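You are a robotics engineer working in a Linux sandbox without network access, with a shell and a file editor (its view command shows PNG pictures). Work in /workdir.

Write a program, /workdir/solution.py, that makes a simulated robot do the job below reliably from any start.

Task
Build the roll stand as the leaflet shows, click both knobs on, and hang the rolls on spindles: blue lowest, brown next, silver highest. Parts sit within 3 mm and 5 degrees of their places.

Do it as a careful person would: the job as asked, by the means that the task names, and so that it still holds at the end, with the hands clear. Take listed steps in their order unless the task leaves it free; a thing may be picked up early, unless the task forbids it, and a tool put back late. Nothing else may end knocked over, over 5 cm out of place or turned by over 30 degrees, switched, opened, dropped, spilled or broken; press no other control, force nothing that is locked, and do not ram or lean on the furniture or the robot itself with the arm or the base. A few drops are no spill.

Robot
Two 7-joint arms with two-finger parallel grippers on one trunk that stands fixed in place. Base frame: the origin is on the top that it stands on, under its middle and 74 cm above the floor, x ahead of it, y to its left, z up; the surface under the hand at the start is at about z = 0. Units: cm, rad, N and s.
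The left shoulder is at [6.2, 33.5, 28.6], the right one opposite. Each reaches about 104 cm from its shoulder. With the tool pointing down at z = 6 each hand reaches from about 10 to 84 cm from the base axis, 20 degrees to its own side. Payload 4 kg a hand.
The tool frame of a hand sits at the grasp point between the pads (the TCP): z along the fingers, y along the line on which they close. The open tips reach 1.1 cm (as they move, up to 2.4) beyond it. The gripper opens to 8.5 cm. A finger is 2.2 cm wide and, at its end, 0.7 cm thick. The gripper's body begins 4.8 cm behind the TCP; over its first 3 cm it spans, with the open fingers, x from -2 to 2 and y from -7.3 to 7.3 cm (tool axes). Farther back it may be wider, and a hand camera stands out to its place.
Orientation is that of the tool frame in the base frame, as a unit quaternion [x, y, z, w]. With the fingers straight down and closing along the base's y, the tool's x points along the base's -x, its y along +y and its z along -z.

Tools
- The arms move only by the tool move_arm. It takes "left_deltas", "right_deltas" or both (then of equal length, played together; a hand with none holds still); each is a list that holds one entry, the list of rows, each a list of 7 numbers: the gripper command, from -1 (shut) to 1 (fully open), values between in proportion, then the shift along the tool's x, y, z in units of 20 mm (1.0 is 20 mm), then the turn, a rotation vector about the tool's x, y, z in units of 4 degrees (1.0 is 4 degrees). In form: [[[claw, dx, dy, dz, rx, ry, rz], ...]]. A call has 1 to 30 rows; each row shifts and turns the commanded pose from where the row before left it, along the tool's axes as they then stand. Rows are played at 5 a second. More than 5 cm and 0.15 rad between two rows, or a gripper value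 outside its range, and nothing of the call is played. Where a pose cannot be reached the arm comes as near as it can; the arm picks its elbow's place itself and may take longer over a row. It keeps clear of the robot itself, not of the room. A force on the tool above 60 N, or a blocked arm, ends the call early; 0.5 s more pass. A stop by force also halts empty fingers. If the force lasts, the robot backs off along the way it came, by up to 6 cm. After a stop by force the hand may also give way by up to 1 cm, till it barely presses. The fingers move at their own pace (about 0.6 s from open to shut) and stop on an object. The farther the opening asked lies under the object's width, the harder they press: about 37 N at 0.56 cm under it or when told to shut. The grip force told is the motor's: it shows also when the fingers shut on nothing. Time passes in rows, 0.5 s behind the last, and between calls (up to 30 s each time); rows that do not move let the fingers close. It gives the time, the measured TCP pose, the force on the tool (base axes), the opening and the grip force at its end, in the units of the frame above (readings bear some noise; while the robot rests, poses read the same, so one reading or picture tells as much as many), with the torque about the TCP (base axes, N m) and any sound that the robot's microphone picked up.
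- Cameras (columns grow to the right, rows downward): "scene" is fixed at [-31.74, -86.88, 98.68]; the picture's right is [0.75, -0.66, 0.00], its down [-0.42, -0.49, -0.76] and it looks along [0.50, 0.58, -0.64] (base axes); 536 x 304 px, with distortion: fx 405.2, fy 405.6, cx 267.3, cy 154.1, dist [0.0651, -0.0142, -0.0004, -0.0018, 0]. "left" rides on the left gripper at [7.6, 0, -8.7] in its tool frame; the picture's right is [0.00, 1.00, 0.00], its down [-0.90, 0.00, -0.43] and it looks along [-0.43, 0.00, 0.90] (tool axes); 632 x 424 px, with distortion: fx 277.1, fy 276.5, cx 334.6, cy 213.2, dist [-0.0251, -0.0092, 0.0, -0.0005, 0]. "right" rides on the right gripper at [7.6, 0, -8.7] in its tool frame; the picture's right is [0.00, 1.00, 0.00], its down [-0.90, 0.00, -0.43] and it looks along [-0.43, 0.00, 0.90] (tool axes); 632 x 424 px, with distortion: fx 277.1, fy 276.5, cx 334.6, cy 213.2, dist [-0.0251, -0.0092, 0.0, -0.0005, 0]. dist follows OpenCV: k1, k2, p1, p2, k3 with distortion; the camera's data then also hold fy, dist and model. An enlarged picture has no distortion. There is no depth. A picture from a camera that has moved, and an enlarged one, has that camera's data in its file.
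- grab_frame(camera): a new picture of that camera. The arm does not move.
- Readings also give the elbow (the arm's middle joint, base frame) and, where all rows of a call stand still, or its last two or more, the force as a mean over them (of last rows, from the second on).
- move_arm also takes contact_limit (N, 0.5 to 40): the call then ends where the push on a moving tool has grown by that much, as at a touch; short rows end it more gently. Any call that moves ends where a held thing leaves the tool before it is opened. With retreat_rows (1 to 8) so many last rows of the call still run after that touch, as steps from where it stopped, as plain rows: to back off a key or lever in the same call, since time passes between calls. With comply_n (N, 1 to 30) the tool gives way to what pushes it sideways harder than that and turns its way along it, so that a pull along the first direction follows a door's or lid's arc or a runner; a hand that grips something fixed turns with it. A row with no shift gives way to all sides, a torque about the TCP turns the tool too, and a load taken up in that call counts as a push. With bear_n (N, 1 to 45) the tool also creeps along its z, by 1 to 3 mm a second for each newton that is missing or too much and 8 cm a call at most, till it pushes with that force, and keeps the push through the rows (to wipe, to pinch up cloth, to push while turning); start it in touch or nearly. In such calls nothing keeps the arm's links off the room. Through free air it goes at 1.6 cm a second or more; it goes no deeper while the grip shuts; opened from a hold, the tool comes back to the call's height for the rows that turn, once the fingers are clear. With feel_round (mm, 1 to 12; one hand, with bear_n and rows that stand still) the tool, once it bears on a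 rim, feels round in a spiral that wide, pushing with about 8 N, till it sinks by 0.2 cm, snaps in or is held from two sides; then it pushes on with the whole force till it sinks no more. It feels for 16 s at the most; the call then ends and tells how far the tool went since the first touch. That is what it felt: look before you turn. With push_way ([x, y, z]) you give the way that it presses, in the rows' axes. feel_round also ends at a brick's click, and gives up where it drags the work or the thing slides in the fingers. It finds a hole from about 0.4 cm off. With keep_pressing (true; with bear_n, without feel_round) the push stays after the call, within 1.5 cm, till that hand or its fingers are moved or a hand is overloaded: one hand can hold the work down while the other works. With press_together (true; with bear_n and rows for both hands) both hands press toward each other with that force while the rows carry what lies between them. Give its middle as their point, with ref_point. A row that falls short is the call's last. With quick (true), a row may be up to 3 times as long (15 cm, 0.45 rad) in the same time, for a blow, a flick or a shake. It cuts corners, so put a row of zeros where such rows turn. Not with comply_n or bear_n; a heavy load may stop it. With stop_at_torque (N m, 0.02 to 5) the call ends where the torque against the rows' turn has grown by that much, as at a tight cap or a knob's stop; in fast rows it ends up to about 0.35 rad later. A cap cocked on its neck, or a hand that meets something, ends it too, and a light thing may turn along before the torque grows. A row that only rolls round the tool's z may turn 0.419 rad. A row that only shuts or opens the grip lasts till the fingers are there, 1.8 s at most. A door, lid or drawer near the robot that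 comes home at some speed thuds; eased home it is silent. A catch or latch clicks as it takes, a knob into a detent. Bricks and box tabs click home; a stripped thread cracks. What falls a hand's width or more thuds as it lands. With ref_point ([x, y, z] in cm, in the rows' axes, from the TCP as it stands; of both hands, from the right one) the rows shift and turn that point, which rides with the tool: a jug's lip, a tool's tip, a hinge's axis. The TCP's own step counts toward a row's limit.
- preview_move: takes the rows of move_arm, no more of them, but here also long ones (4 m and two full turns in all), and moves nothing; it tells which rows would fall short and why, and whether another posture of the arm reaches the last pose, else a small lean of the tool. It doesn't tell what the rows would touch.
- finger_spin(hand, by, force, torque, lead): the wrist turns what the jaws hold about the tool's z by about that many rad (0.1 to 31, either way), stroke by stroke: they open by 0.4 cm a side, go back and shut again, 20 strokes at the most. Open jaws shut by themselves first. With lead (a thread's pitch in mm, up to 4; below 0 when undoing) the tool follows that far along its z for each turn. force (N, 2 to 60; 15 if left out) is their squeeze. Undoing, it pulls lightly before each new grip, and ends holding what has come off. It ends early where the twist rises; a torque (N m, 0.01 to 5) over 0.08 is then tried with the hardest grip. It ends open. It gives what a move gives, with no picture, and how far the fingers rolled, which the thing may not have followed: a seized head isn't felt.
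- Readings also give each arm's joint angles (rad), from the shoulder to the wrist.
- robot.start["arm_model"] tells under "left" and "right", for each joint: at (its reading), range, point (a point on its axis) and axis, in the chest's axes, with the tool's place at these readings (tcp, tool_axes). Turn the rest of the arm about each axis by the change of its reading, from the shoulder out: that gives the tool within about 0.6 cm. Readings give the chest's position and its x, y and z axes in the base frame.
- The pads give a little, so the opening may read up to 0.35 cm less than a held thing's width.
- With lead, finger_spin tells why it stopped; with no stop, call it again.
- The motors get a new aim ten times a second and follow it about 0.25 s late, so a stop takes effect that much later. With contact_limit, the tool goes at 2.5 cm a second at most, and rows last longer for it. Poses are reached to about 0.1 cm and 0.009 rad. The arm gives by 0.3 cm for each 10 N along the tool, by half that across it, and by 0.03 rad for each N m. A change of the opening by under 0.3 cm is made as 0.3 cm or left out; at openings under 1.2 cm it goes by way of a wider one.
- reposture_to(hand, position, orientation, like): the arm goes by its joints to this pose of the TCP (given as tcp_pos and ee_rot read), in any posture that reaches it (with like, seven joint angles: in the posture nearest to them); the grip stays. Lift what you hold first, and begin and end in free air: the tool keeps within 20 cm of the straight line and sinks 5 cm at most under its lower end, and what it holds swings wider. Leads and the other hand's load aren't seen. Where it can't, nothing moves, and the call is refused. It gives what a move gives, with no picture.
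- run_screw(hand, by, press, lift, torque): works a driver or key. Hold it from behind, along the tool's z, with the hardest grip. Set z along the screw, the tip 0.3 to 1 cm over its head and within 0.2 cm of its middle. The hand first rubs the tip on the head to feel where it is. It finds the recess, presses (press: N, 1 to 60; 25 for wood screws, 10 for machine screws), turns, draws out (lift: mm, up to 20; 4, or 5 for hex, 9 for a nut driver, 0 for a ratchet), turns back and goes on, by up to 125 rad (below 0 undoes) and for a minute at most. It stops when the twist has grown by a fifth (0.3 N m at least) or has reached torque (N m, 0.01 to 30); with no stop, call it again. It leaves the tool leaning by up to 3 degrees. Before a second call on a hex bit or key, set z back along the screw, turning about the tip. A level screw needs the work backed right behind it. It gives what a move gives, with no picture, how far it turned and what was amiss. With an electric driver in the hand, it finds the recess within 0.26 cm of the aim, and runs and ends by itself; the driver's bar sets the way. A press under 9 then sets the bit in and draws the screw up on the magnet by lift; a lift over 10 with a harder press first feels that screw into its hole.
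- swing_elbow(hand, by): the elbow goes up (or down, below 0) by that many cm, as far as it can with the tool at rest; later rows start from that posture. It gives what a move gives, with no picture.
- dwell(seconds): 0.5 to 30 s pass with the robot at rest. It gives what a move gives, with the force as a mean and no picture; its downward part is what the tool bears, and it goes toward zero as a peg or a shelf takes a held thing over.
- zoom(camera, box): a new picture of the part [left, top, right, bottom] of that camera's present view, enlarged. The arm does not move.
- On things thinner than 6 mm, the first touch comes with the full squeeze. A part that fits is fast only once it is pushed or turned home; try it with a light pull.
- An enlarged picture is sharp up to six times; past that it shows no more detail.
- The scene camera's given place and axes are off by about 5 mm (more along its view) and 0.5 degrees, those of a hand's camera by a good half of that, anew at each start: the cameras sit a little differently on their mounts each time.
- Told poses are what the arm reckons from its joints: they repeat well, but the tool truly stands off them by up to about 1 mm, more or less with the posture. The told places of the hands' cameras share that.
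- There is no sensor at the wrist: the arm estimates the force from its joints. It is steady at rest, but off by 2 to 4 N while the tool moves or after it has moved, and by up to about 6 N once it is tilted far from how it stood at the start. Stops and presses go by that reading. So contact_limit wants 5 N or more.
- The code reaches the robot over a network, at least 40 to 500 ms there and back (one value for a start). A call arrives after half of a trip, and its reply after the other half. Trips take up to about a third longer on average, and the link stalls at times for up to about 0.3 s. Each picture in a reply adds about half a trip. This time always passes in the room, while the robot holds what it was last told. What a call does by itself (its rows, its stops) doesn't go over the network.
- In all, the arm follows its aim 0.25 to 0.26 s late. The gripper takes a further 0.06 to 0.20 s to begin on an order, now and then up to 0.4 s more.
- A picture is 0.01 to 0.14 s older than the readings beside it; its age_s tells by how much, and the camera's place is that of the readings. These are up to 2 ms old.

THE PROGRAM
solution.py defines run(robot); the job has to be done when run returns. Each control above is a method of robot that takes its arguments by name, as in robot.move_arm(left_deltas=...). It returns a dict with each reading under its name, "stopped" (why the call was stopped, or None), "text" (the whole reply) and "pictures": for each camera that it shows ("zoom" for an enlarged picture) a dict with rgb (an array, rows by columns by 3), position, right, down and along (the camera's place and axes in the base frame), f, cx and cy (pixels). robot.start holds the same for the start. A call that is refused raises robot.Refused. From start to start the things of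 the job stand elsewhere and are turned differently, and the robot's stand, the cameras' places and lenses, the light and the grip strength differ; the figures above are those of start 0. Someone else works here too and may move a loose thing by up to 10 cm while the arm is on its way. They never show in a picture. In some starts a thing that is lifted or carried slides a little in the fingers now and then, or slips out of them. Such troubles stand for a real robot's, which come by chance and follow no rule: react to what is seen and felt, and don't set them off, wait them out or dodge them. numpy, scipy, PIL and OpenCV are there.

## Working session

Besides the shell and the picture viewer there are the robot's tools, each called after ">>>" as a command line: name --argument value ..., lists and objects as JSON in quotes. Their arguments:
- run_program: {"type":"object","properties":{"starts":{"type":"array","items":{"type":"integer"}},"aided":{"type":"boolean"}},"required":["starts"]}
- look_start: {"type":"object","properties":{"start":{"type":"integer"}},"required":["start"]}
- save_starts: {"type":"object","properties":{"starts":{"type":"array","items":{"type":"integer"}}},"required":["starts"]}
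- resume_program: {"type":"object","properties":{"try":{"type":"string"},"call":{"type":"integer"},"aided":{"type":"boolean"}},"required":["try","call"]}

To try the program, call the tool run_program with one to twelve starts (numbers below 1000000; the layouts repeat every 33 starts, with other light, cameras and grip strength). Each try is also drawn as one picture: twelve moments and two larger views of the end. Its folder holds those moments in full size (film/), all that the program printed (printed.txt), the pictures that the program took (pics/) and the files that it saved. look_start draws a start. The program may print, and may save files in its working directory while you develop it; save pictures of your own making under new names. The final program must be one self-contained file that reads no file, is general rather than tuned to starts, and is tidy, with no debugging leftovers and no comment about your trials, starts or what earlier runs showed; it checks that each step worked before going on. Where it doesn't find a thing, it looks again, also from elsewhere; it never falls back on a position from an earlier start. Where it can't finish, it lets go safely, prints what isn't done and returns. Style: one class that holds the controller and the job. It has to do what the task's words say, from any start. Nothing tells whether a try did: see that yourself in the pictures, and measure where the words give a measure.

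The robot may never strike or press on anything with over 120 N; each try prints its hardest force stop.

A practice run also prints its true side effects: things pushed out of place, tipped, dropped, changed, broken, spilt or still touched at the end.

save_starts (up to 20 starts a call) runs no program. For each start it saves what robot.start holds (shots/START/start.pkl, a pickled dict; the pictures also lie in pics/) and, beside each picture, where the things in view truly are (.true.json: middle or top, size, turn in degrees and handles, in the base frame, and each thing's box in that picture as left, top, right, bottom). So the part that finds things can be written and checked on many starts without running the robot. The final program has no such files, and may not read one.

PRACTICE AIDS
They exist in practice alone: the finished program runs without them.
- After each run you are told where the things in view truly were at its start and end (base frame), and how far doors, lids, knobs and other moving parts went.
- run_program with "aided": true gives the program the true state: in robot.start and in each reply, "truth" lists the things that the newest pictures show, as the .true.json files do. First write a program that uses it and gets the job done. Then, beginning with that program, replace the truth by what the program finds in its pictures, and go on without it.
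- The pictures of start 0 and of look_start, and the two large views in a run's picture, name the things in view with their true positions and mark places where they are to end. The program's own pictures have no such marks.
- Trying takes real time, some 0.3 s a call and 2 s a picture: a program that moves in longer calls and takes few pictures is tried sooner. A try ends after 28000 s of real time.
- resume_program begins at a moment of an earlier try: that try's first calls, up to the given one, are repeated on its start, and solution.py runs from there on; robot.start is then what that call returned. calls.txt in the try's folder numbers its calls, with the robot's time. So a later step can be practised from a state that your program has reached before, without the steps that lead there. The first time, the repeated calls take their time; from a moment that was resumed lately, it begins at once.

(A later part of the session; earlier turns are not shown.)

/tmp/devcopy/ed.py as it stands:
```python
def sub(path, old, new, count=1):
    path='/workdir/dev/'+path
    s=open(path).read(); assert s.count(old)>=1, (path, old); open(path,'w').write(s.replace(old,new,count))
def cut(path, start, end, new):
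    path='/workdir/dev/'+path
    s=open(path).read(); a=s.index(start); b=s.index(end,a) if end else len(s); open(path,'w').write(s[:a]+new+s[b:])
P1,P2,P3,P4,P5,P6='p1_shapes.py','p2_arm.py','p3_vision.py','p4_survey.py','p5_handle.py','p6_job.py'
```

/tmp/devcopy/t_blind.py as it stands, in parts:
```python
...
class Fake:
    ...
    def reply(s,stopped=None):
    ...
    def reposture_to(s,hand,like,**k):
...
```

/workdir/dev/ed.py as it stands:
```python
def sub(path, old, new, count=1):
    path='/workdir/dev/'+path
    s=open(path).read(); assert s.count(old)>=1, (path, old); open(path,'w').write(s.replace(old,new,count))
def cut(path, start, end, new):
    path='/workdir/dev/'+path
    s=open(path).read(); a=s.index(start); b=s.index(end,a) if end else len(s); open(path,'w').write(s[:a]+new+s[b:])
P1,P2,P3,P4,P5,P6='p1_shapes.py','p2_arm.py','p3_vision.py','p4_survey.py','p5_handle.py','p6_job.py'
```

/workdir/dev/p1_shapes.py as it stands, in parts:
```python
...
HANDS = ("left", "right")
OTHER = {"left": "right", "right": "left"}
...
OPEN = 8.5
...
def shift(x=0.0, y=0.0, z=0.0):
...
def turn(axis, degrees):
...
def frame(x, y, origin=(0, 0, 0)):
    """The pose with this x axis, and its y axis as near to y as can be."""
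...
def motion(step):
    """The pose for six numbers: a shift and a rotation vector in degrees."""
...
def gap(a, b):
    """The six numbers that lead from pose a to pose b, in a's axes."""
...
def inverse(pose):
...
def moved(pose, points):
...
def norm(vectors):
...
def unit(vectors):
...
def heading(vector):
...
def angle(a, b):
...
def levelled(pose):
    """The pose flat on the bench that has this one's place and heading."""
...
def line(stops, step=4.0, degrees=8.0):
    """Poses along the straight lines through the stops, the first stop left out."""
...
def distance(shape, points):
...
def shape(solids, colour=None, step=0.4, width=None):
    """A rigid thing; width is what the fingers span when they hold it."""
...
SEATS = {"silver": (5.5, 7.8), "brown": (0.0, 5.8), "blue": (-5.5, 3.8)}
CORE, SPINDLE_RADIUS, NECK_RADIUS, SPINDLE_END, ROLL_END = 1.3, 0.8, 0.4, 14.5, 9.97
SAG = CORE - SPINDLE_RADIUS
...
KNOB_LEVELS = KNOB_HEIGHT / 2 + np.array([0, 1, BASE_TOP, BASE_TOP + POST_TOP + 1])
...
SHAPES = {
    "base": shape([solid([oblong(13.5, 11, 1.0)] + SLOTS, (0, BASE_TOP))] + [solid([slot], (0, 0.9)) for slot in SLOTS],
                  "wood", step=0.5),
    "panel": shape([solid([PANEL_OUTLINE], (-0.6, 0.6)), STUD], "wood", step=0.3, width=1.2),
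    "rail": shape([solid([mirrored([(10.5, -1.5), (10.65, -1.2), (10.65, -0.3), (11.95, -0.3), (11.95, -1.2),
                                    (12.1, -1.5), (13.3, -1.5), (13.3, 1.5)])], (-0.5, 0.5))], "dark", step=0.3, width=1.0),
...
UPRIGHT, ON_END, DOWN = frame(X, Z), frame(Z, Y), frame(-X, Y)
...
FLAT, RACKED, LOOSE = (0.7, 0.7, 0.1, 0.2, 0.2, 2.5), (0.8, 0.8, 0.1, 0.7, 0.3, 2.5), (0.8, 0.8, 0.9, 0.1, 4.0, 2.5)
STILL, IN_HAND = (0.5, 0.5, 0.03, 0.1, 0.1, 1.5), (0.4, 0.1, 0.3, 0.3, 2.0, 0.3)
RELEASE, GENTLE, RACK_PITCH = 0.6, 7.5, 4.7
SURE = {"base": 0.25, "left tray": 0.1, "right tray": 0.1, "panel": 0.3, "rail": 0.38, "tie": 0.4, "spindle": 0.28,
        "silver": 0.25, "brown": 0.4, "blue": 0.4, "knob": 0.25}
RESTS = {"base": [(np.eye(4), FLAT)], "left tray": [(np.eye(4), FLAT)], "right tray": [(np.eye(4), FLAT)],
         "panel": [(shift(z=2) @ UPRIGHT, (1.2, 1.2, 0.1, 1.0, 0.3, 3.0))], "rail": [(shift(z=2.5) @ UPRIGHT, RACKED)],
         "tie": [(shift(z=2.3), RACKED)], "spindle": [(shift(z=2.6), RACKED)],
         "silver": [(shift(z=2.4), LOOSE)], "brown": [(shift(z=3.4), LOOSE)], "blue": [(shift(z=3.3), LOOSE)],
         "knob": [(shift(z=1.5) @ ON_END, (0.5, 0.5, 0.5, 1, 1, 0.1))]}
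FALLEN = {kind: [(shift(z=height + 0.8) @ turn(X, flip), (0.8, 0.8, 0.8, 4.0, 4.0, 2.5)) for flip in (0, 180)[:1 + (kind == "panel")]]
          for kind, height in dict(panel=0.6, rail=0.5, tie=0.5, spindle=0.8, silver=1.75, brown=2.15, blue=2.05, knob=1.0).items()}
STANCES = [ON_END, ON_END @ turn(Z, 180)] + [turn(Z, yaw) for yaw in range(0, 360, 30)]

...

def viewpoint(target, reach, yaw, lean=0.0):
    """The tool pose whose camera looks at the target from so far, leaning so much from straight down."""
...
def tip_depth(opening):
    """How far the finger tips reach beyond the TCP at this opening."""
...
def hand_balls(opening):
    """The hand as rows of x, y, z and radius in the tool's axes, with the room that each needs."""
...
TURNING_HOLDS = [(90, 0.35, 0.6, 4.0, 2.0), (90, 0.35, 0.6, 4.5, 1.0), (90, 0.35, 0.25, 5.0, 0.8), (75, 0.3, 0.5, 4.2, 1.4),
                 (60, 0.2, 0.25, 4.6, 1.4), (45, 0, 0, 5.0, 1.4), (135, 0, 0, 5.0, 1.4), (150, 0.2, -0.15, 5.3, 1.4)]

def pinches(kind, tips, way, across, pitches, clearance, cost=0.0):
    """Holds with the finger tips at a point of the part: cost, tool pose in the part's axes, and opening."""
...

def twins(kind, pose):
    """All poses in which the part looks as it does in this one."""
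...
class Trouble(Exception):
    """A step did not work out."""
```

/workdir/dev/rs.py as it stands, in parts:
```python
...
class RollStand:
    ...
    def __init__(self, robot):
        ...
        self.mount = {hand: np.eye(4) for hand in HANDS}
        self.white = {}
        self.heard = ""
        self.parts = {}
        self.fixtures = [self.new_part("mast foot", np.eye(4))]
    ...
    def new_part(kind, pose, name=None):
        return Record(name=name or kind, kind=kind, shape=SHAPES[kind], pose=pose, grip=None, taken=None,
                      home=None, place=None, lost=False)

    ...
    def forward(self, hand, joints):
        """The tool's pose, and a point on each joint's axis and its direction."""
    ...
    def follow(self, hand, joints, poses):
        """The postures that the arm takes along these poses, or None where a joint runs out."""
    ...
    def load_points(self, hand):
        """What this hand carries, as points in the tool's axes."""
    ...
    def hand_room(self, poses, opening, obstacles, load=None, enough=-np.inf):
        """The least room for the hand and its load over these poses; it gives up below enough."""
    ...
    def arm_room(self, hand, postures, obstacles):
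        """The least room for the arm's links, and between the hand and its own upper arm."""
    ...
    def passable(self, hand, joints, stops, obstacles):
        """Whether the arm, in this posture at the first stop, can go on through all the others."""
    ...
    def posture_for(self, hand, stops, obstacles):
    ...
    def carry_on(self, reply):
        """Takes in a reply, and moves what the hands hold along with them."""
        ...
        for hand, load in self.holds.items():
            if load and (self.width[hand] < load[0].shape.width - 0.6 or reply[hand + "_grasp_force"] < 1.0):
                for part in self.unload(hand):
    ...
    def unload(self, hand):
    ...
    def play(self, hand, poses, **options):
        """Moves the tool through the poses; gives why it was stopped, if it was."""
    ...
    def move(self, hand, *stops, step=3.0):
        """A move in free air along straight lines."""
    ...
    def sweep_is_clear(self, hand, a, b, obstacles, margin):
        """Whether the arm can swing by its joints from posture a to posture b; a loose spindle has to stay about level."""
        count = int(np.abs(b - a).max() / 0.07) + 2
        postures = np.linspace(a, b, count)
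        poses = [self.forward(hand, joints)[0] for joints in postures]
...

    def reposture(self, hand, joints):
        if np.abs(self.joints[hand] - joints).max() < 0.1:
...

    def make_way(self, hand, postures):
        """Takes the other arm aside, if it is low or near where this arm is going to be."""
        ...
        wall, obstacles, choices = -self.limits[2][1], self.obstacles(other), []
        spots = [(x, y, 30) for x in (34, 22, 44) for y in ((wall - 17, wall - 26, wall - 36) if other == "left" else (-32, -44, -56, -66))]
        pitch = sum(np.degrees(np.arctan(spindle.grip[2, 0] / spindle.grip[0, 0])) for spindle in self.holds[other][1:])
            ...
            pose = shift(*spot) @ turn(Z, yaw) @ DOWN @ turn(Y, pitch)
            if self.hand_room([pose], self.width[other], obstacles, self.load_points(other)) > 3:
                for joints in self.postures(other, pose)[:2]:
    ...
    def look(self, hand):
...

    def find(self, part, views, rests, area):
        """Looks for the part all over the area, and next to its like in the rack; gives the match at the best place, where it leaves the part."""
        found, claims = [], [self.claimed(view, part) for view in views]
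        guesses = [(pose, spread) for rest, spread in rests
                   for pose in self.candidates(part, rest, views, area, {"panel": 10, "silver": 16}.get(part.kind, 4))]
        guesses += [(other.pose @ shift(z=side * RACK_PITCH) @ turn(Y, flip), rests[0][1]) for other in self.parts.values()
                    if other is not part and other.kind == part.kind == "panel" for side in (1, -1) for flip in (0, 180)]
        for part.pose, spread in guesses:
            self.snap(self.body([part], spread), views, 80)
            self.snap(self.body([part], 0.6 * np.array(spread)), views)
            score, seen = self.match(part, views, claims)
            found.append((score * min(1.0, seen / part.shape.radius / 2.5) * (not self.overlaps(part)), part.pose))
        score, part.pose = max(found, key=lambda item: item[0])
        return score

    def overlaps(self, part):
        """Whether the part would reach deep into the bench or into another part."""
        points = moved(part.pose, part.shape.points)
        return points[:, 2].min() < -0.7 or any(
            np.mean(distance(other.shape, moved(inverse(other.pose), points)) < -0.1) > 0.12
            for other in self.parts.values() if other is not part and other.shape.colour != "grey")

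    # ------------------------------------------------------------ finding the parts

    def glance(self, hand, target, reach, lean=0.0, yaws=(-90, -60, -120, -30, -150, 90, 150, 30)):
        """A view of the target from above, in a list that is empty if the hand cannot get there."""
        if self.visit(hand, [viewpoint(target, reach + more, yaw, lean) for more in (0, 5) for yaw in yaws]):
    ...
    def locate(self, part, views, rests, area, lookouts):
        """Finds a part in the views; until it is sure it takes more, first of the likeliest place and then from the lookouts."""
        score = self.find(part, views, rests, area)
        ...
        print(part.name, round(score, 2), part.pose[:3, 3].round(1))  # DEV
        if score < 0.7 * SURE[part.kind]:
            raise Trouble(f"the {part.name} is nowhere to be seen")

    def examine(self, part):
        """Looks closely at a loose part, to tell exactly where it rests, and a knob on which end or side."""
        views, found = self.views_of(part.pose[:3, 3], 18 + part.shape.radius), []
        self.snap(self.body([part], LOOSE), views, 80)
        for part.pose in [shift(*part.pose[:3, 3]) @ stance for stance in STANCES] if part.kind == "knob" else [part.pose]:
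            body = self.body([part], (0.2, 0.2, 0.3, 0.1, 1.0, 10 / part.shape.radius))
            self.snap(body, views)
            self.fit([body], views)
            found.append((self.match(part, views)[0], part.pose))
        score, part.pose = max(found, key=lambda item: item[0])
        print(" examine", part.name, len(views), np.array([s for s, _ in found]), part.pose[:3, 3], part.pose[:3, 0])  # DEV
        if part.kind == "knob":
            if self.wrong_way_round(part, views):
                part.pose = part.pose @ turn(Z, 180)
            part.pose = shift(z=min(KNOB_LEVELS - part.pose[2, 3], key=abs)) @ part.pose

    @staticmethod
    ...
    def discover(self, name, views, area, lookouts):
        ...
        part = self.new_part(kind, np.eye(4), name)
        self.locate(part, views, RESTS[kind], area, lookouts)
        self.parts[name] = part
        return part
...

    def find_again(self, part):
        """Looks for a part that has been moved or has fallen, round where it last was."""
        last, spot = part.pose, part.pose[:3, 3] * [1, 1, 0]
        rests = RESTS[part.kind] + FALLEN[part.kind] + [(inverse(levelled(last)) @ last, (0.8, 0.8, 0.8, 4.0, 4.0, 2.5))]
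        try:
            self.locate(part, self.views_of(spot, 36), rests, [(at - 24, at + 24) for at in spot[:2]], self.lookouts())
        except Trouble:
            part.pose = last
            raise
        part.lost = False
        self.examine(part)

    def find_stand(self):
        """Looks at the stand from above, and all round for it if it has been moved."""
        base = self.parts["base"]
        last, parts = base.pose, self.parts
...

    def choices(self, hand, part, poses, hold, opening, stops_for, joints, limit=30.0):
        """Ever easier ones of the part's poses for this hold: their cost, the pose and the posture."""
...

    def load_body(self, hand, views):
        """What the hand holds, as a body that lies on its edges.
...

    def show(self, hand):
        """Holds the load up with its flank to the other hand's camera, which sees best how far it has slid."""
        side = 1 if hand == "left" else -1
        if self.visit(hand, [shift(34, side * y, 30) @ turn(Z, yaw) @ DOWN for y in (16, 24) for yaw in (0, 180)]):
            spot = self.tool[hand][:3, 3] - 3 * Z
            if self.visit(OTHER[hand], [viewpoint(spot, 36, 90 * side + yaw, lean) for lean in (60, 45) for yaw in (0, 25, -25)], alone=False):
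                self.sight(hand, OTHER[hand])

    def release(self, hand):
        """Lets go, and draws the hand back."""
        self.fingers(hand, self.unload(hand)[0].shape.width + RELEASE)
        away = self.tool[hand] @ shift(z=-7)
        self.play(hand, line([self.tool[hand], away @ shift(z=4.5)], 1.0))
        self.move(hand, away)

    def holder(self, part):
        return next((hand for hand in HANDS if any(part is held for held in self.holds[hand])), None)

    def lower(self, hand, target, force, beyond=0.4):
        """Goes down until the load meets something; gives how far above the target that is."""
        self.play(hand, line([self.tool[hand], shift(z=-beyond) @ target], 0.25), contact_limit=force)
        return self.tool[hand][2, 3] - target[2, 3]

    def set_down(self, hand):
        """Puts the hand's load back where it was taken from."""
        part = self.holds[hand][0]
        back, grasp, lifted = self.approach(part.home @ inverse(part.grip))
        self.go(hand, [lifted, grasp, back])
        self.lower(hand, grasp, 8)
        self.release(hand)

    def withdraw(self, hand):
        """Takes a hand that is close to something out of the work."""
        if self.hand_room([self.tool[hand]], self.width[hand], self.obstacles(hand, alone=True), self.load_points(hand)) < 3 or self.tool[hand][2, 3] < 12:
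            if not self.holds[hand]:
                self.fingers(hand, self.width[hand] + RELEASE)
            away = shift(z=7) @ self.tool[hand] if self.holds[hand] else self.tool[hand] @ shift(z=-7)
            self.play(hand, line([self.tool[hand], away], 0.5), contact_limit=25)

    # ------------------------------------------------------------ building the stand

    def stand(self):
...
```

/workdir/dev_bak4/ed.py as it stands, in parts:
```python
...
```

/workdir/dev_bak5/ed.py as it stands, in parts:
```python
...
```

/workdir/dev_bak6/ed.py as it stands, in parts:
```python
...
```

```bash
cd /workdir/dev; cat > /tmp/e1.py <<'EOF'
from ed import *
# ---- p1
cut(P1,'def pinches(','def twins(','''def new_hold(cost, pose, width, clearance):
    """The tool's pose in the part's axes, what the fingers span there, and how far they open to get there or away."""
    return Record(cost=cost, pose=pose, width=width, opening=width + clearance)


def pinches(kind, tips, way, across, pitches, clearance, cost=0.0, width=None):
    """Holds with the finger tips at a point of the part."""
    part, found = SHAPES[kind], []
    width = width or part.width
    balls = hand_balls(width)
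    balls = balls[balls[:, 3] > 0.2]
    for pitch in pitches:
        pose = frame(np.cross(across, way), across, tips) @ shift(z=-0.9) @ turn(Y, pitch) @ shift(z=0.9 - tip_depth(width))
        if np.min(distance(part, moved(pose, balls[:, :3])) - balls[:, 3]) > 0.1:
            found.append(new_hold(cost + abs(pitch - pitches[0]) / 15, pose, width, clearance))
    return found


@lru_cache(maxsize=None)
def holds(kind):
    """The ways to hold a kind of part, the best first; the camera is mostly on the side of the nearer end."""
    some, many = (0, 15, -15), (0, 15, -15, 30, -30, 45, -45)
    if kind == "panel":
        found = [hold for side, cost in ((-1, 0.0), (1, 0.3)) for depth, more in ((5.8, 0.0), (6.5, 0.5))
                 for hold in pinches(kind, (2.4, depth, 0), -Y, side * Z, many[:5], 1.8, cost + more)]
    elif kind == "rail":
        found = pinches(kind, (4.5, -0.1, 0), -Y, Z, many, 2.0) + pinches(kind, (4.5, 0.3, 0), -Y, Z, many, 2.0, 0.5)
    elif kind == "tie":
        found = pinches(kind, (4.5, 0, -0.8), -Z, -Y, many, 1.6) + pinches(kind, (4.5, 0, -0.25), -Z, -Y, many, 1.6, 0.8)
    elif kind == "knob":
        found = [hold for tips, cost in ((-0.6, 0.0), (-0.25, 0.7))
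                 for hold in pinches(kind, (tips, 0, 0), -X, Y, many, 2.0, cost)]
        for side, (degrees, x, z, cost, clearance) in itertools.product((1, -1), TURNING_HOLDS):
            pose = shift(x, 0, side * z) @ turn(Y, side * degrees - 90) @ shift(z=-tip_depth(KNOB_WIDTH))
            found.append(new_hold(cost, pose, KNOB_WIDTH, clearance))
    elif kind == "spindle":
        found = [hold for x, tips, pitch, cost in ((-13.75, -0.9, 25, 0.0), (-13.65, -0.9, 15, 0.6), (-13.45, -0.9, 0, 1.6), (-13.45, -0.5, 0, 2.3))
                 for hold in pinches(kind, (x, 0, tips), -Z, -Y, [pitch], 1.8, cost)]
    else:
        found = [hold for tips, cost in ((-1.4, 0.0), (-0.9, 0.7), (-0.5, 1.8)) for hold in pinches(kind, (0, 0, tips), -Z, -Y, some, 1.6, cost)]
        found += [hold for x in (0, 1.2, -1.2, 2.3, -2.3, 3.5, -3.5)
                  for hold in pinches(kind, (x, 0, -0.8), -Z, -Y, some, 1.0, 1.8 + 1.4 * abs(x))]
    return sorted(found, key=lambda hold: hold.cost)


@lru_cache(maxsize=None)
def makeshifts(kind):
    """Further ways to take a part that has fallen, from which the other hand has to take it over."""
    if kind == "panel":
        grips = [((x, y, 0.3 * face), face * Z, across, width, cost) for face in (1, -1)
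                 for x, y, across, width, cost in ((-5.3, 2.4, Y, 6.8, 0.0), (9.4, 11.2, X, 2.2, 2.0))]
        grips += [((x, y, 0), way, Z, 1.2, 1.0) for x, y, way in ((-8, 1.7, X), (8, 3, -X), (0, 1.5, Y), (-7, 2.5, -Y))]
    elif kind in ("rail", "tie"):
        grips = [((x, 0, 0.25 * face), face * Z, Y, {"rail": 3.0, "tie": 2.8}[kind], abs(x - 4) / 4) for face in (1, -1) for x in (4, 0, 8)]
        grips += [((x, 0.2 * edge, 0), edge * Y, Z, 1.0, abs(x - 4) / 4) for edge in (1, -1) for x in (4, 0, 8)]
    else:
        grips = [((x, 0, -0.5), -Z, Y, None, x / 4) for x in {"spindle": (0, 4, 8), "knob": ()}.get(kind, (4, 7))]
    return sorted([hold for tips, way, across, width, cost in grips for side in (1, -1)
                   for hold in pinches(kind, tips, way, side * across, (0, 25, -25), 1.6, 6 + cost, width)], key=lambda hold: hold.cost)


''')
cut(P1,'FALLEN = {','STANCES =','')
sub(P1,'''STILL, IN_HAND = (0.5, 0.5, 0.03, 0.1, 0.1, 1.5), (0.4, 0.1, 0.3, 0.3, 2.0, 0.3)''',
'''STILL, IN_HAND = (0.5, 0.5, 0.03, 0.1, 0.1, 1.5), (0.4, 0.1, 0.3, 0.3, 2.0, 0.3)
TUMBLED, IN_ROLL = (1.0, 1.0, 1.0, 6.0, 6.0, 4.0), (0.8, 0.2, 0.2, 0.1, 1.0, 0.7)''')
sub(P1,'RELEASE, GENTLE, RACK_PITCH = 0.6, 7.5, 4.7','RELEASE, GENTLE, RACK_PITCH = 0.6, 10.0, 4.7')

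# ---- p2
sub(P2,'''pose=pose, grip=None, taken=None,
                      home=None, place=None, lost=False)''','''pose=pose, hold=None, grip=None, taken=None,
                      home=None, place=None, lost=False, strayed=False)''')
sub(P2,'load[0].shape.width - 0.6','load[0].hold.width - 0.6')
sub(P2,'''        self.white = {}
''','''        self.white = {}
        self.refused = {hand: [] for hand in HANDS}
''')
sub(P2,'''        count = int(np.abs(b - a).max() / 0.07) + 2
''','''        if any(np.abs(swing - [a, b]).max() < 0.25 for swing in self.refused[hand]):
            return False
        count = int(np.abs(b - a).max() / 0.07) + 2
''')
cut(P2,'    def reposture(','    def make_way(','''    def reposture(self, hand, joints, halves=2):
        """Swings the arm by its joints, if it is refused then half the way at a time; tells whether it did."""
        start, pose = self.joints[hand], self.forward(hand, joints)[0]
        if np.abs(start - joints).max() < 0.1:
            return True
        try:
            stopped = self.carry_on(self.robot.reposture_to(hand=hand, position=pose[:3, 3].tolist(), like=joints.tolist(),
                                                            orientation=Rotation.from_matrix(pose[:3, :3]).as_quat().tolist()))
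        except self.robot.Refused:
            print("  refused", halves, start, joints)  # DEV
            return halves > 0 and all(self.reposture(hand, to, halves - 1) for to in ((start + joints) / 2, joints))
        if stopped:
            raise Trouble(f"the {hand} arm was stopped on its way ({stopped})")
        return True

    def go_along(self, hand, nodes, stops, alone):
        """Takes the arm through these postures, by rows where they keep it clear; tells whether it got to the end."""
        obstacles = self.obstacles(hand)
        for a, b in zip([self.joints[hand]] + nodes, nodes):
            poses = self.curve(hand, a, b)
            postures = self.follow(hand, self.joints[hand], poses)
            if postures is None or self.arm_room(hand, postures[::2], obstacles) < min(1.0, self.arm_room(hand, [a, b], obstacles) - 0.3):
                if not (self.reposture(hand, a) and self.reposture(hand, b)):
                    self.refused[hand].append(np.array([self.joints[hand], b]))
                    return False
            elif stopped := self.play(hand, poses):
                raise Trouble(f"the {hand} arm was stopped on its way ({stopped})")
        elbows = [self.forward(hand, joints)[1][3] for joints in (self.joints[hand], nodes[-1])]
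        if norm(elbows[0] - elbows[1]) > 14 or not self.passable(hand, self.joints[hand], [self.tool[hand], *stops], self.obstacles(hand, alone=alone)):
            if not self.reposture(hand, nodes[-1]):
                self.refused[hand].append(np.array([self.joints[hand], nodes[-1]]))
                return False
        return True

    def travel(self, hand, goal, stops=(), alone=False):
        """Takes the arm to a posture, or one as good for going on through the stops, round whatever is in the way."""
        for _ in range(4):
            nodes = self.route(hand, goal, 3.0) or self.route(hand, goal, 1.2) or self.route(hand, goal, 1.2, 200)
            if nodes is None:
                break
            if self.go_along(hand, nodes, stops, alone):
                return
        raise Trouble(f"no clear way for the {hand} arm")

    def hanging(self, hand):
        """The tool pointing down, or with a roll as much aslant as keeps that level."""
        grips = [part.grip for part in self.holds[hand] if part.kind in SEATS]
        return DOWN @ turn(Y, sum(np.degrees(np.arctan(grip[2, 0] / grip[0, 0])) for grip in grips))

''')
cut(P2,'        spots = [(x, y, 30) for x in (34, 22, 44)','            if self.hand_room([pose], self.width[other]','''        sides = (wall - 17, wall - 26, wall - 36) if other == "left" else (-32, -44, -56, -66)
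        spots = [(x, y, 30) for x in (34, 22, 44) for y in sides if y > wall - 104 or not self.holds[other]]
        for spot, yaw in itertools.product(spots, (heading(-self.tool[other][:3, 0]), -90, 180, 90)):
            pose = shift(*spot) @ turn(Z, yaw) @ self.hanging(other)
''')
sub(P2,'(-32, -44, -56, -66)','(-24, -32, -44, -56, -66)')

# ---- p3
cut(P3,'    def find(self','    def overlaps(','''    def find(self, part, views, rests, area):
        """Looks for the part all over the area, and next to its like in the rack; gives the match at the best place."""
        claims = [self.claimed(view, part) for view in views]
        guesses = [(pose, spread) for rest, spread in rests
                   for pose in self.candidates(part, rest, views, area, {"panel": 10, "silver": 16}.get(part.kind, 4))]
        guesses += [(other.pose @ shift(z=side * RACK_PITCH) @ turn(Y, flip), rests[0][1]) for other in self.parts.values()
                    if other is not part and other.kind == part.kind == "panel" for side in (1, -1) for flip in (0, 180)]
        if part.lost:
            spins = {"rail": (0, 90, 180, 270), "tie": (0, 90)}.get(part.kind, (0,))
            guesses += [(pose @ turn(X, spin), TUMBLED) for pose in self.tumbles(part, views, claims, area, 12) for spin in spins]
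        if part.lost and part.kind == "spindle":
            guesses += [guess for roll in map(self.parts.get, SEATS) if roll.hold and not roll.lost for guess in in_roll(roll)]
        return self.best_guess(part, views, guesses, claims)

    def best_guess(self, part, views, guesses, claims=None):
        """Leaves the part where it matches best near these poses, each within its leeway; gives that match."""
        found = []
        for part.pose, spread in guesses:
            self.snap(self.body([part], spread), views, 80)
            self.snap(self.body([part], 0.6 * np.array(spread)), views, 80 if part.lost else 30)
            score, seen = self.match(part, views, claims)
            found.append((score * min(1.0, seen / part.shape.radius / 2.5) * (not self.overlaps(part)), part.pose))
        score, part.pose = max(found, key=lambda item: item[0])
        return score

''')
sub(P1,'''def viewpoint(''','''def in_roll(roll):
    """Guesses at a spindle that lies in this roll."""
    return [(shift(z=-SAG) @ roll.pose @ shift(along), IN_ROLL) for along in np.linspace(-15, 15, 21)]


def viewpoint(''')
EOF
python3 /tmp/e1.py && echo ok
```

```text
Traceback (most recent call last):
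  File "/tmp/e1.py", line 1, in <module>
    from ed import *
ModuleNotFoundError: No module named 'ed'
```

```bash
cd /workdir/dev; export PYTHONPATH=/workdir/dev; python3 /tmp/e1.py && cat > /tmp/e2.py <<'EOF'
from ed import *
# ---- p4
cut(P4,'''        views, found = self.views_of(part.pose[:3, 3], 18 + part.shape.radius), []''','''        print(" examine"''','''        views, found = self.views_of(part.pose[:3, 3], 18 + part.shape.radius), []
        rolling = 3.0 * X * (part.kind in ("panel", "rail", "tie"))
        self.snap(self.body([part], LOOSE + np.r_[0, 0, 0, rolling]), views, 80)
        for part.pose in [shift(*part.pose[:3, 3]) @ stance for stance in STANCES] if part.kind == "knob" else [part.pose]:
            body = self.body([part], np.r_[0.2, 0.2, 0.3, rolling + (0.1, 1.0, 10 / part.shape.radius)])
            self.snap(body, views)
            self.fit([body], views)
            found.append((self.match(part, views)[0], part.pose))
        score, part.pose = max(found, key=lambda item: item[0])
''')
sub(P4,'''            part.pose = shift(z=min(KNOB_LEVELS - part.pose[2, 3], key=abs)) @ part.pose
''','''            if abs(rise := min(KNOB_LEVELS - part.pose[2, 3], key=abs)) < 0.5 or not part.strayed:
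                part.pose = shift(z=rise) @ part.pose
''')
cut(P4,'    def find_again(','    def find_stand(','''    def find_again(self, part):
        """Looks for a part that has been moved or has fallen, round where it last was and then all over the bench."""
        last, spot, wall = part.pose, part.pose[:3, 3] * [1, 1, 0], -self.limits[2][1]
        views, rests = self.views_of(spot, 38), RESTS[part.kind] + FALLEN[part.kind]
        if last[2, 3] < 6:
            rests.append((inverse(levelled(last)) @ last, (0.8, 0.8, 0.8, 4.0, 4.0, 2.5)))
        if self.locate(part, views, rests, [(at - 24, at + 24) for at in spot[:2]], []) < SURE[part.kind]:
            views += [view for lookout in self.lookouts() for view in self.glance(*lookout, 44)]
            if self.locate(part, views, rests, [(1, 60), (wall - 118, wall)], []) < 0.7 * SURE[part.kind]:
                part.pose = last
                raise Trouble(f"the {part.name} is nowhere to be seen")
        part.lost, part.strayed = False, True
        self.examine(part)

''')
sub(P4,'''        """Finds a part in the views; until it is sure it takes more, first of the likeliest place and then from the lookouts."""''',
'''        """Finds a part, and gives its match; until it is sure it takes more views, of the likeliest place and then from the lookouts."""''')
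sub(P4,'''        if score < 0.7 * SURE[part.kind]:
            raise Trouble(f"the {part.name} is nowhere to be seen")

    def examine''','''        return score

    def examine''')
sub(P4,'''        self.locate(part, views, RESTS[kind], area, lookouts)
''','''        if self.locate(part, views, RESTS[kind], area, lookouts) < 0.7 * SURE[kind]:
            raise Trouble(f"the {name} is nowhere to be seen")
''')
sub(P1,'STANCES = [','''FALLEN = {kind: [(shift(z=height + 0.8) @ turn(X, flip), (0.8, 0.8, 0.8, 4.0, 4.0, 2.5)) for flip in (0, 180)[:1 + (kind == "panel")]]
          for kind, height in dict(panel=0.6, rail=0.5, tie=0.5, spindle=0.8, silver=1.75, brown=2.15, blue=2.05, knob=1.0).items()}
STANCES = [''')

# ---- p5
cut(P5,'    def choices(','    def load_body(','''    def choices(self, hand, part, poses, hold, stops_for, joints, limit=30.0):
        """Ever easier ones of the part's poses for this hold: their cost, the pose and the posture."""
        obstacles, least = self.obstacles(hand, [part], alone=True), -0.2 if part.kind in SEATS else 0.02
        tools = [pose @ hold.pose for pose in poses]
        now = self.forward(hand, joints)[0]
        costs = [angle(tool[:3, 2], -Z) / 30 + norm(gap(now, tool)[3:]) / 400 + 0.6 * (pose[2, 3] - poses[0][2, 3])
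                 for pose, tool in zip(poses, tools)]
        for k in np.argsort(costs):
            if costs[k] >= limit:
                break
            stops = stops_for(tools[k])
            room = self.hand_room([tools[k]] + line([tools[k], tools[k] @ shift(z=-7)], 1.0), hold.opening, obstacles, enough=least)
            if room >= least:
                room = min(room, self.hand_room(line(stops, 1.2), hold.width, obstacles, enough=least))
            cost = costs[k] + 4 * max(0.45 - room, 0)
            if room >= least and cost < limit and (posture := self.posture_for(hand, stops, obstacles)) is not None:
                cost += 0.1 * np.abs(posture - joints).max() + max(abs(posture[6]) - 2.6, 0) + 4 * max(1.1 - posture[3], 0)
                yield cost, poses[k], posture
                limit = min(limit, cost)

    def deliveries(self, hand, part, goals, hold, joints, limit=30.0):
        """The choices for letting go of the part at one of the goals."""
        return self.choices(hand, part, goals, new_hold(0, hold.pose, hold.width, RELEASE), partial(self.delivery, part.kind), joints, limit)

    def plan(self, part, goals, hands=HANDS, ways=holds):
        """The best hand and hold for taking the part, and if there are goals for bringing it to one of them; or None."""
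        best, least = None, 30.0
        for hand in sorted(hands, key=lambda side: norm(self.arms[side].points[0, :3] - part.pose[:3, 3])):
            for hold in ways(part.kind):
                if hold.cost >= least:
                    break
                taking, pose, posture = easiest(self.choices(hand, part, twins(part.kind, part.pose), hold, self.approach,
                                                             self.joints[hand], least - hold.cost))
                setting, goal = 0.0, None
                if goals and pose is not None:
                    setting, goal, _ = easiest(self.deliveries(hand, part, goals, hold, posture, least - hold.cost - taking))
                if hold.cost + taking + setting < least:
                    least = hold.cost + taking + setting
                    best = Record(cost=least, part=part, hand=hand, hold=hold, pose=pose, goal=goal)
            least -= 0.5
        return best

    # ------------------------------------------------------------ taking and letting go

    def clasp(self, hand, part, width):
        """Closes the fingers on the part, on a roll by stages and only so far that it holds; tells whether it does."""
        if part.kind not in SEATS:
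            self.fingers(hand, 0)
            return abs(self.width[hand] + 0.05 - width) < 0.25
        for under in (0.33, 0.43, 0.53, 0.63):
            self.fingers(hand, width + 0.3)
            self.fingers(hand, width - under)
            print(f"  ({under:.2f} {self.width[hand]} {self.reply[hand + '_grasp_force']})", end="")  # DEV
            if self.reply[hand + "_grasp_force"] > GENTLE:
                return self.width[hand] < width + 0.25
        return False

    def seize(self, plan):
        """Goes to a part that lies somewhere, and takes hold of it; a spindle that lies in it comes along."""
        hand, part = plan.hand, plan.part
        part.pose = plan.pose
        print(part.kind, hand, round(plan.cost, 2), self.reply["t"])  # DEV
        self.fingers(hand, plan.hold.opening)
        self.go(hand, self.approach(part.pose @ plan.hold.pose), [part])
        self.close_in(hand, part, plan.hold)
        part.home = part.pose
        for spindle in self.inside(part):
            self.holds[hand].append(spindle)
            spindle.grip = spindle.taken = inverse(self.tool[hand]) @ spindle.pose

    def close_in(self, hand, part, hold):
        """Looks at the part from close by, and closes the fingers on it."""
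        view, giver = self.look(hand), self.holder(part)
        body = self.body([part], (0.3, 0.3, 0.15, 0.5, 0.5, 1.0))
        self.snap(body, [view])
        self.fit([body], [view])
        if part.kind == "knob" and abs(rise := min(KNOB_LEVELS - part.pose[2, 3], key=abs)) < 0.5:
            eye = view.pose[:3, 3] - part.pose[:3, 3]
            part.pose = shift(*eye * rise / eye[2]) @ part.pose
        score, seen = self.match(part, [view])
        print(" pick", part.name, hand, body.went, round(score, 2), round(seen))  # DEV
        part.lost, part.place = not giver, None
        if score < 0.6 * SURE[part.kind] and not giver:
            raise Trouble(f"the {part.name} is not where it was")
        back, grasp, _ = self.approach(part.pose @ hold.pose)
        self.move(hand, back, grasp @ shift(z=-5))
        if self.play(hand, line([self.tool[hand], grasp], 0.5), contact_limit=10):
            raise Trouble(f"the {hand} hand met something on its way to the {part.name}")
        if not self.clasp(hand, part, hold.width):
            raise Trouble(f"the {hand} hand has no proper hold on the {part.name} ({self.width[hand]})")
        off = gap(np.eye(4), inverse(self.tool[hand]) @ grasp) * [1, 0, 1, 0, 1, 0]
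        if giver:
            self.holds[giver].pop()
        part.grip = part.taken = motion(off) @ inverse(hold.pose)
        part.hold, part.lost, self.holds[hand] = hold, False, [part]

    def inside(self, roll):
        """The spindle that lies in this roll, in a list that is empty if there is none."""
        places = [(part, inverse(roll.pose) @ part.pose) for part in self.spare("spindle") if not part.lost]
        return [part for part, at in places if roll.kind in SEATS and norm(at[1:3, 3]) < CORE and abs(at[0, 3]) < 18 and abs(at[0, 0]) > 0.98]

    def way_out(self, hand):
        """The shift that takes the hand with its load out of the work: straight up, unless there is much more room aslant."""
        obstacles = self.obstacles(hand, [part for part in self.parts.values() if part.shape.colour == "grey"], alone=True)
        ways = [Z] + [unit(Z + lean * turn(Z, yaw)[:3, 0]) for lean in (0.3, 1.0, 2.5) for yaw in range(0, 360, 30)]

        def merit(way):
            poses = [shift(*far * way) @ self.tool[hand] for far in (1.5, 3, 4.3, 5.6, 7)]
            return min(self.hand_room(poses, self.width[hand], obstacles, self.load_points(hand)), 0.2) + 0.5 * way[2] ** 4

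        return 7 * (Z if merit(Z) > 0.3 else max(ways, key=merit))

    def pick(self, plan):
        self.seize(plan)
        way = self.way_out(plan.hand)
        for share, step in ((0.3, 0.7), (0.7, 2.0)):
            self.move(plan.hand, shift(*share * way) @ self.tool[plan.hand], step=step)
        views = self.sight(plan.hand)
        if plan.part.kind == "knob" and self.wrong_way_round(plan.part, views):
            self.set_down(plan.hand)
            plan.part.pose = plan.part.pose @ turn(Z, 180)
            raise Trouble(f"the {plan.part.name} was the other way round")

''')
cut(P5,'    def show(','    def holder(','''    def show(self, hand):
        """Holds the load up with its flank to the other hand's camera, which sees best how far it has slid, and what lies in a roll."""
        side, part = 1 if hand == "left" else -1, self.holds[hand][0]
        if self.visit(hand, [shift(34, side * y, 30) @ turn(Z, yaw) @ self.hanging(hand) for y in (16, 24) for yaw in (0, 180)]):
            spot = self.tool[hand][:3, 3] - 3 * Z
            if self.visit(OTHER[hand], [viewpoint(spot, 36, 90 * side + yaw, lean) for lean in (60, 45) for yaw in (0, 25, -25)], alone=False):
                views = self.sight(hand, OTHER[hand])
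                if part.kind in SEATS:
                    self.look_inside(hand, views[1:])

    def look_inside(self, hand, views):
        """Finds out whether a spindle that was in the hand's roll, or that is missing, lies in it, and where."""
        roll, *spindles = self.holds[hand]
        for spindle in spindles or [part for part in self.spare("spindle") if part.lost][:1]:
            last, spindle.lost = spindle.pose, True
            score = self.best_guess(spindle, views, in_roll(roll))
            print("  inside", round(score, 2), moved(inverse(roll.pose), spindle.pose[:3, 3]))  # DEV
            if score > 0.6 * SURE["spindle"]:
                self.fit([self.body([spindle], IN_ROLL)], views)
                spindle.grip = spindle.taken = inverse(self.tool[hand]) @ spindle.pose
                self.holds[hand], spindle.lost = [roll, spindle], False
            else:
                self.holds[hand], spindle.pose, spindle.grip = [roll], last, None

    def release(self, hand):
        """Lets go, and draws the hand back."""
        self.unload(hand)
        self.back_off(hand)

    def back_off(self, hand):
        self.fingers(hand, self.span[hand] + RELEASE)
        away = self.tool[hand] @ shift(z=-7)
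        self.play(hand, line([self.tool[hand], away @ shift(z=4.5)], 1.0))
        self.move(hand, away)

''')
cut(P5,'    def set_down(',None,'''    def set_down(self, hand):
        """Puts the hand's load back where it was taken from."""
        part = self.holds[hand][0]
        back, grasp, lifted = self.approach(part.home @ inverse(part.grip))
        self.go(hand, [lifted, grasp, back])
        part.lost = self.lower(hand, grasp, 8) > 0.6
        self.release(hand)

    def withdraw(self, hand):
        """Takes a hand that is close to something out of the work, and opens it if it is empty."""
        if self.hand_room([self.tool[hand]], self.width[hand], self.obstacles(hand), self.load_points(hand)) < 3 or self.tool[hand][2, 3] < 12:
            if not self.holds[hand]:
                self.fingers(hand, self.width[hand] + RELEASE)
            away = shift(*self.way_out(hand)) @ self.tool[hand] if self.holds[hand] else self.tool[hand] @ shift(z=-7)
            self.play(hand, line([self.tool[hand], away], 0.5), contact_limit=25)
        if not self.holds[hand] and self.hand_room([self.tool[hand]], OPEN, self.obstacles(hand)) > 1:
            self.fingers(hand, OPEN)
''')
EOF
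echo
```

```text
(no output)
```

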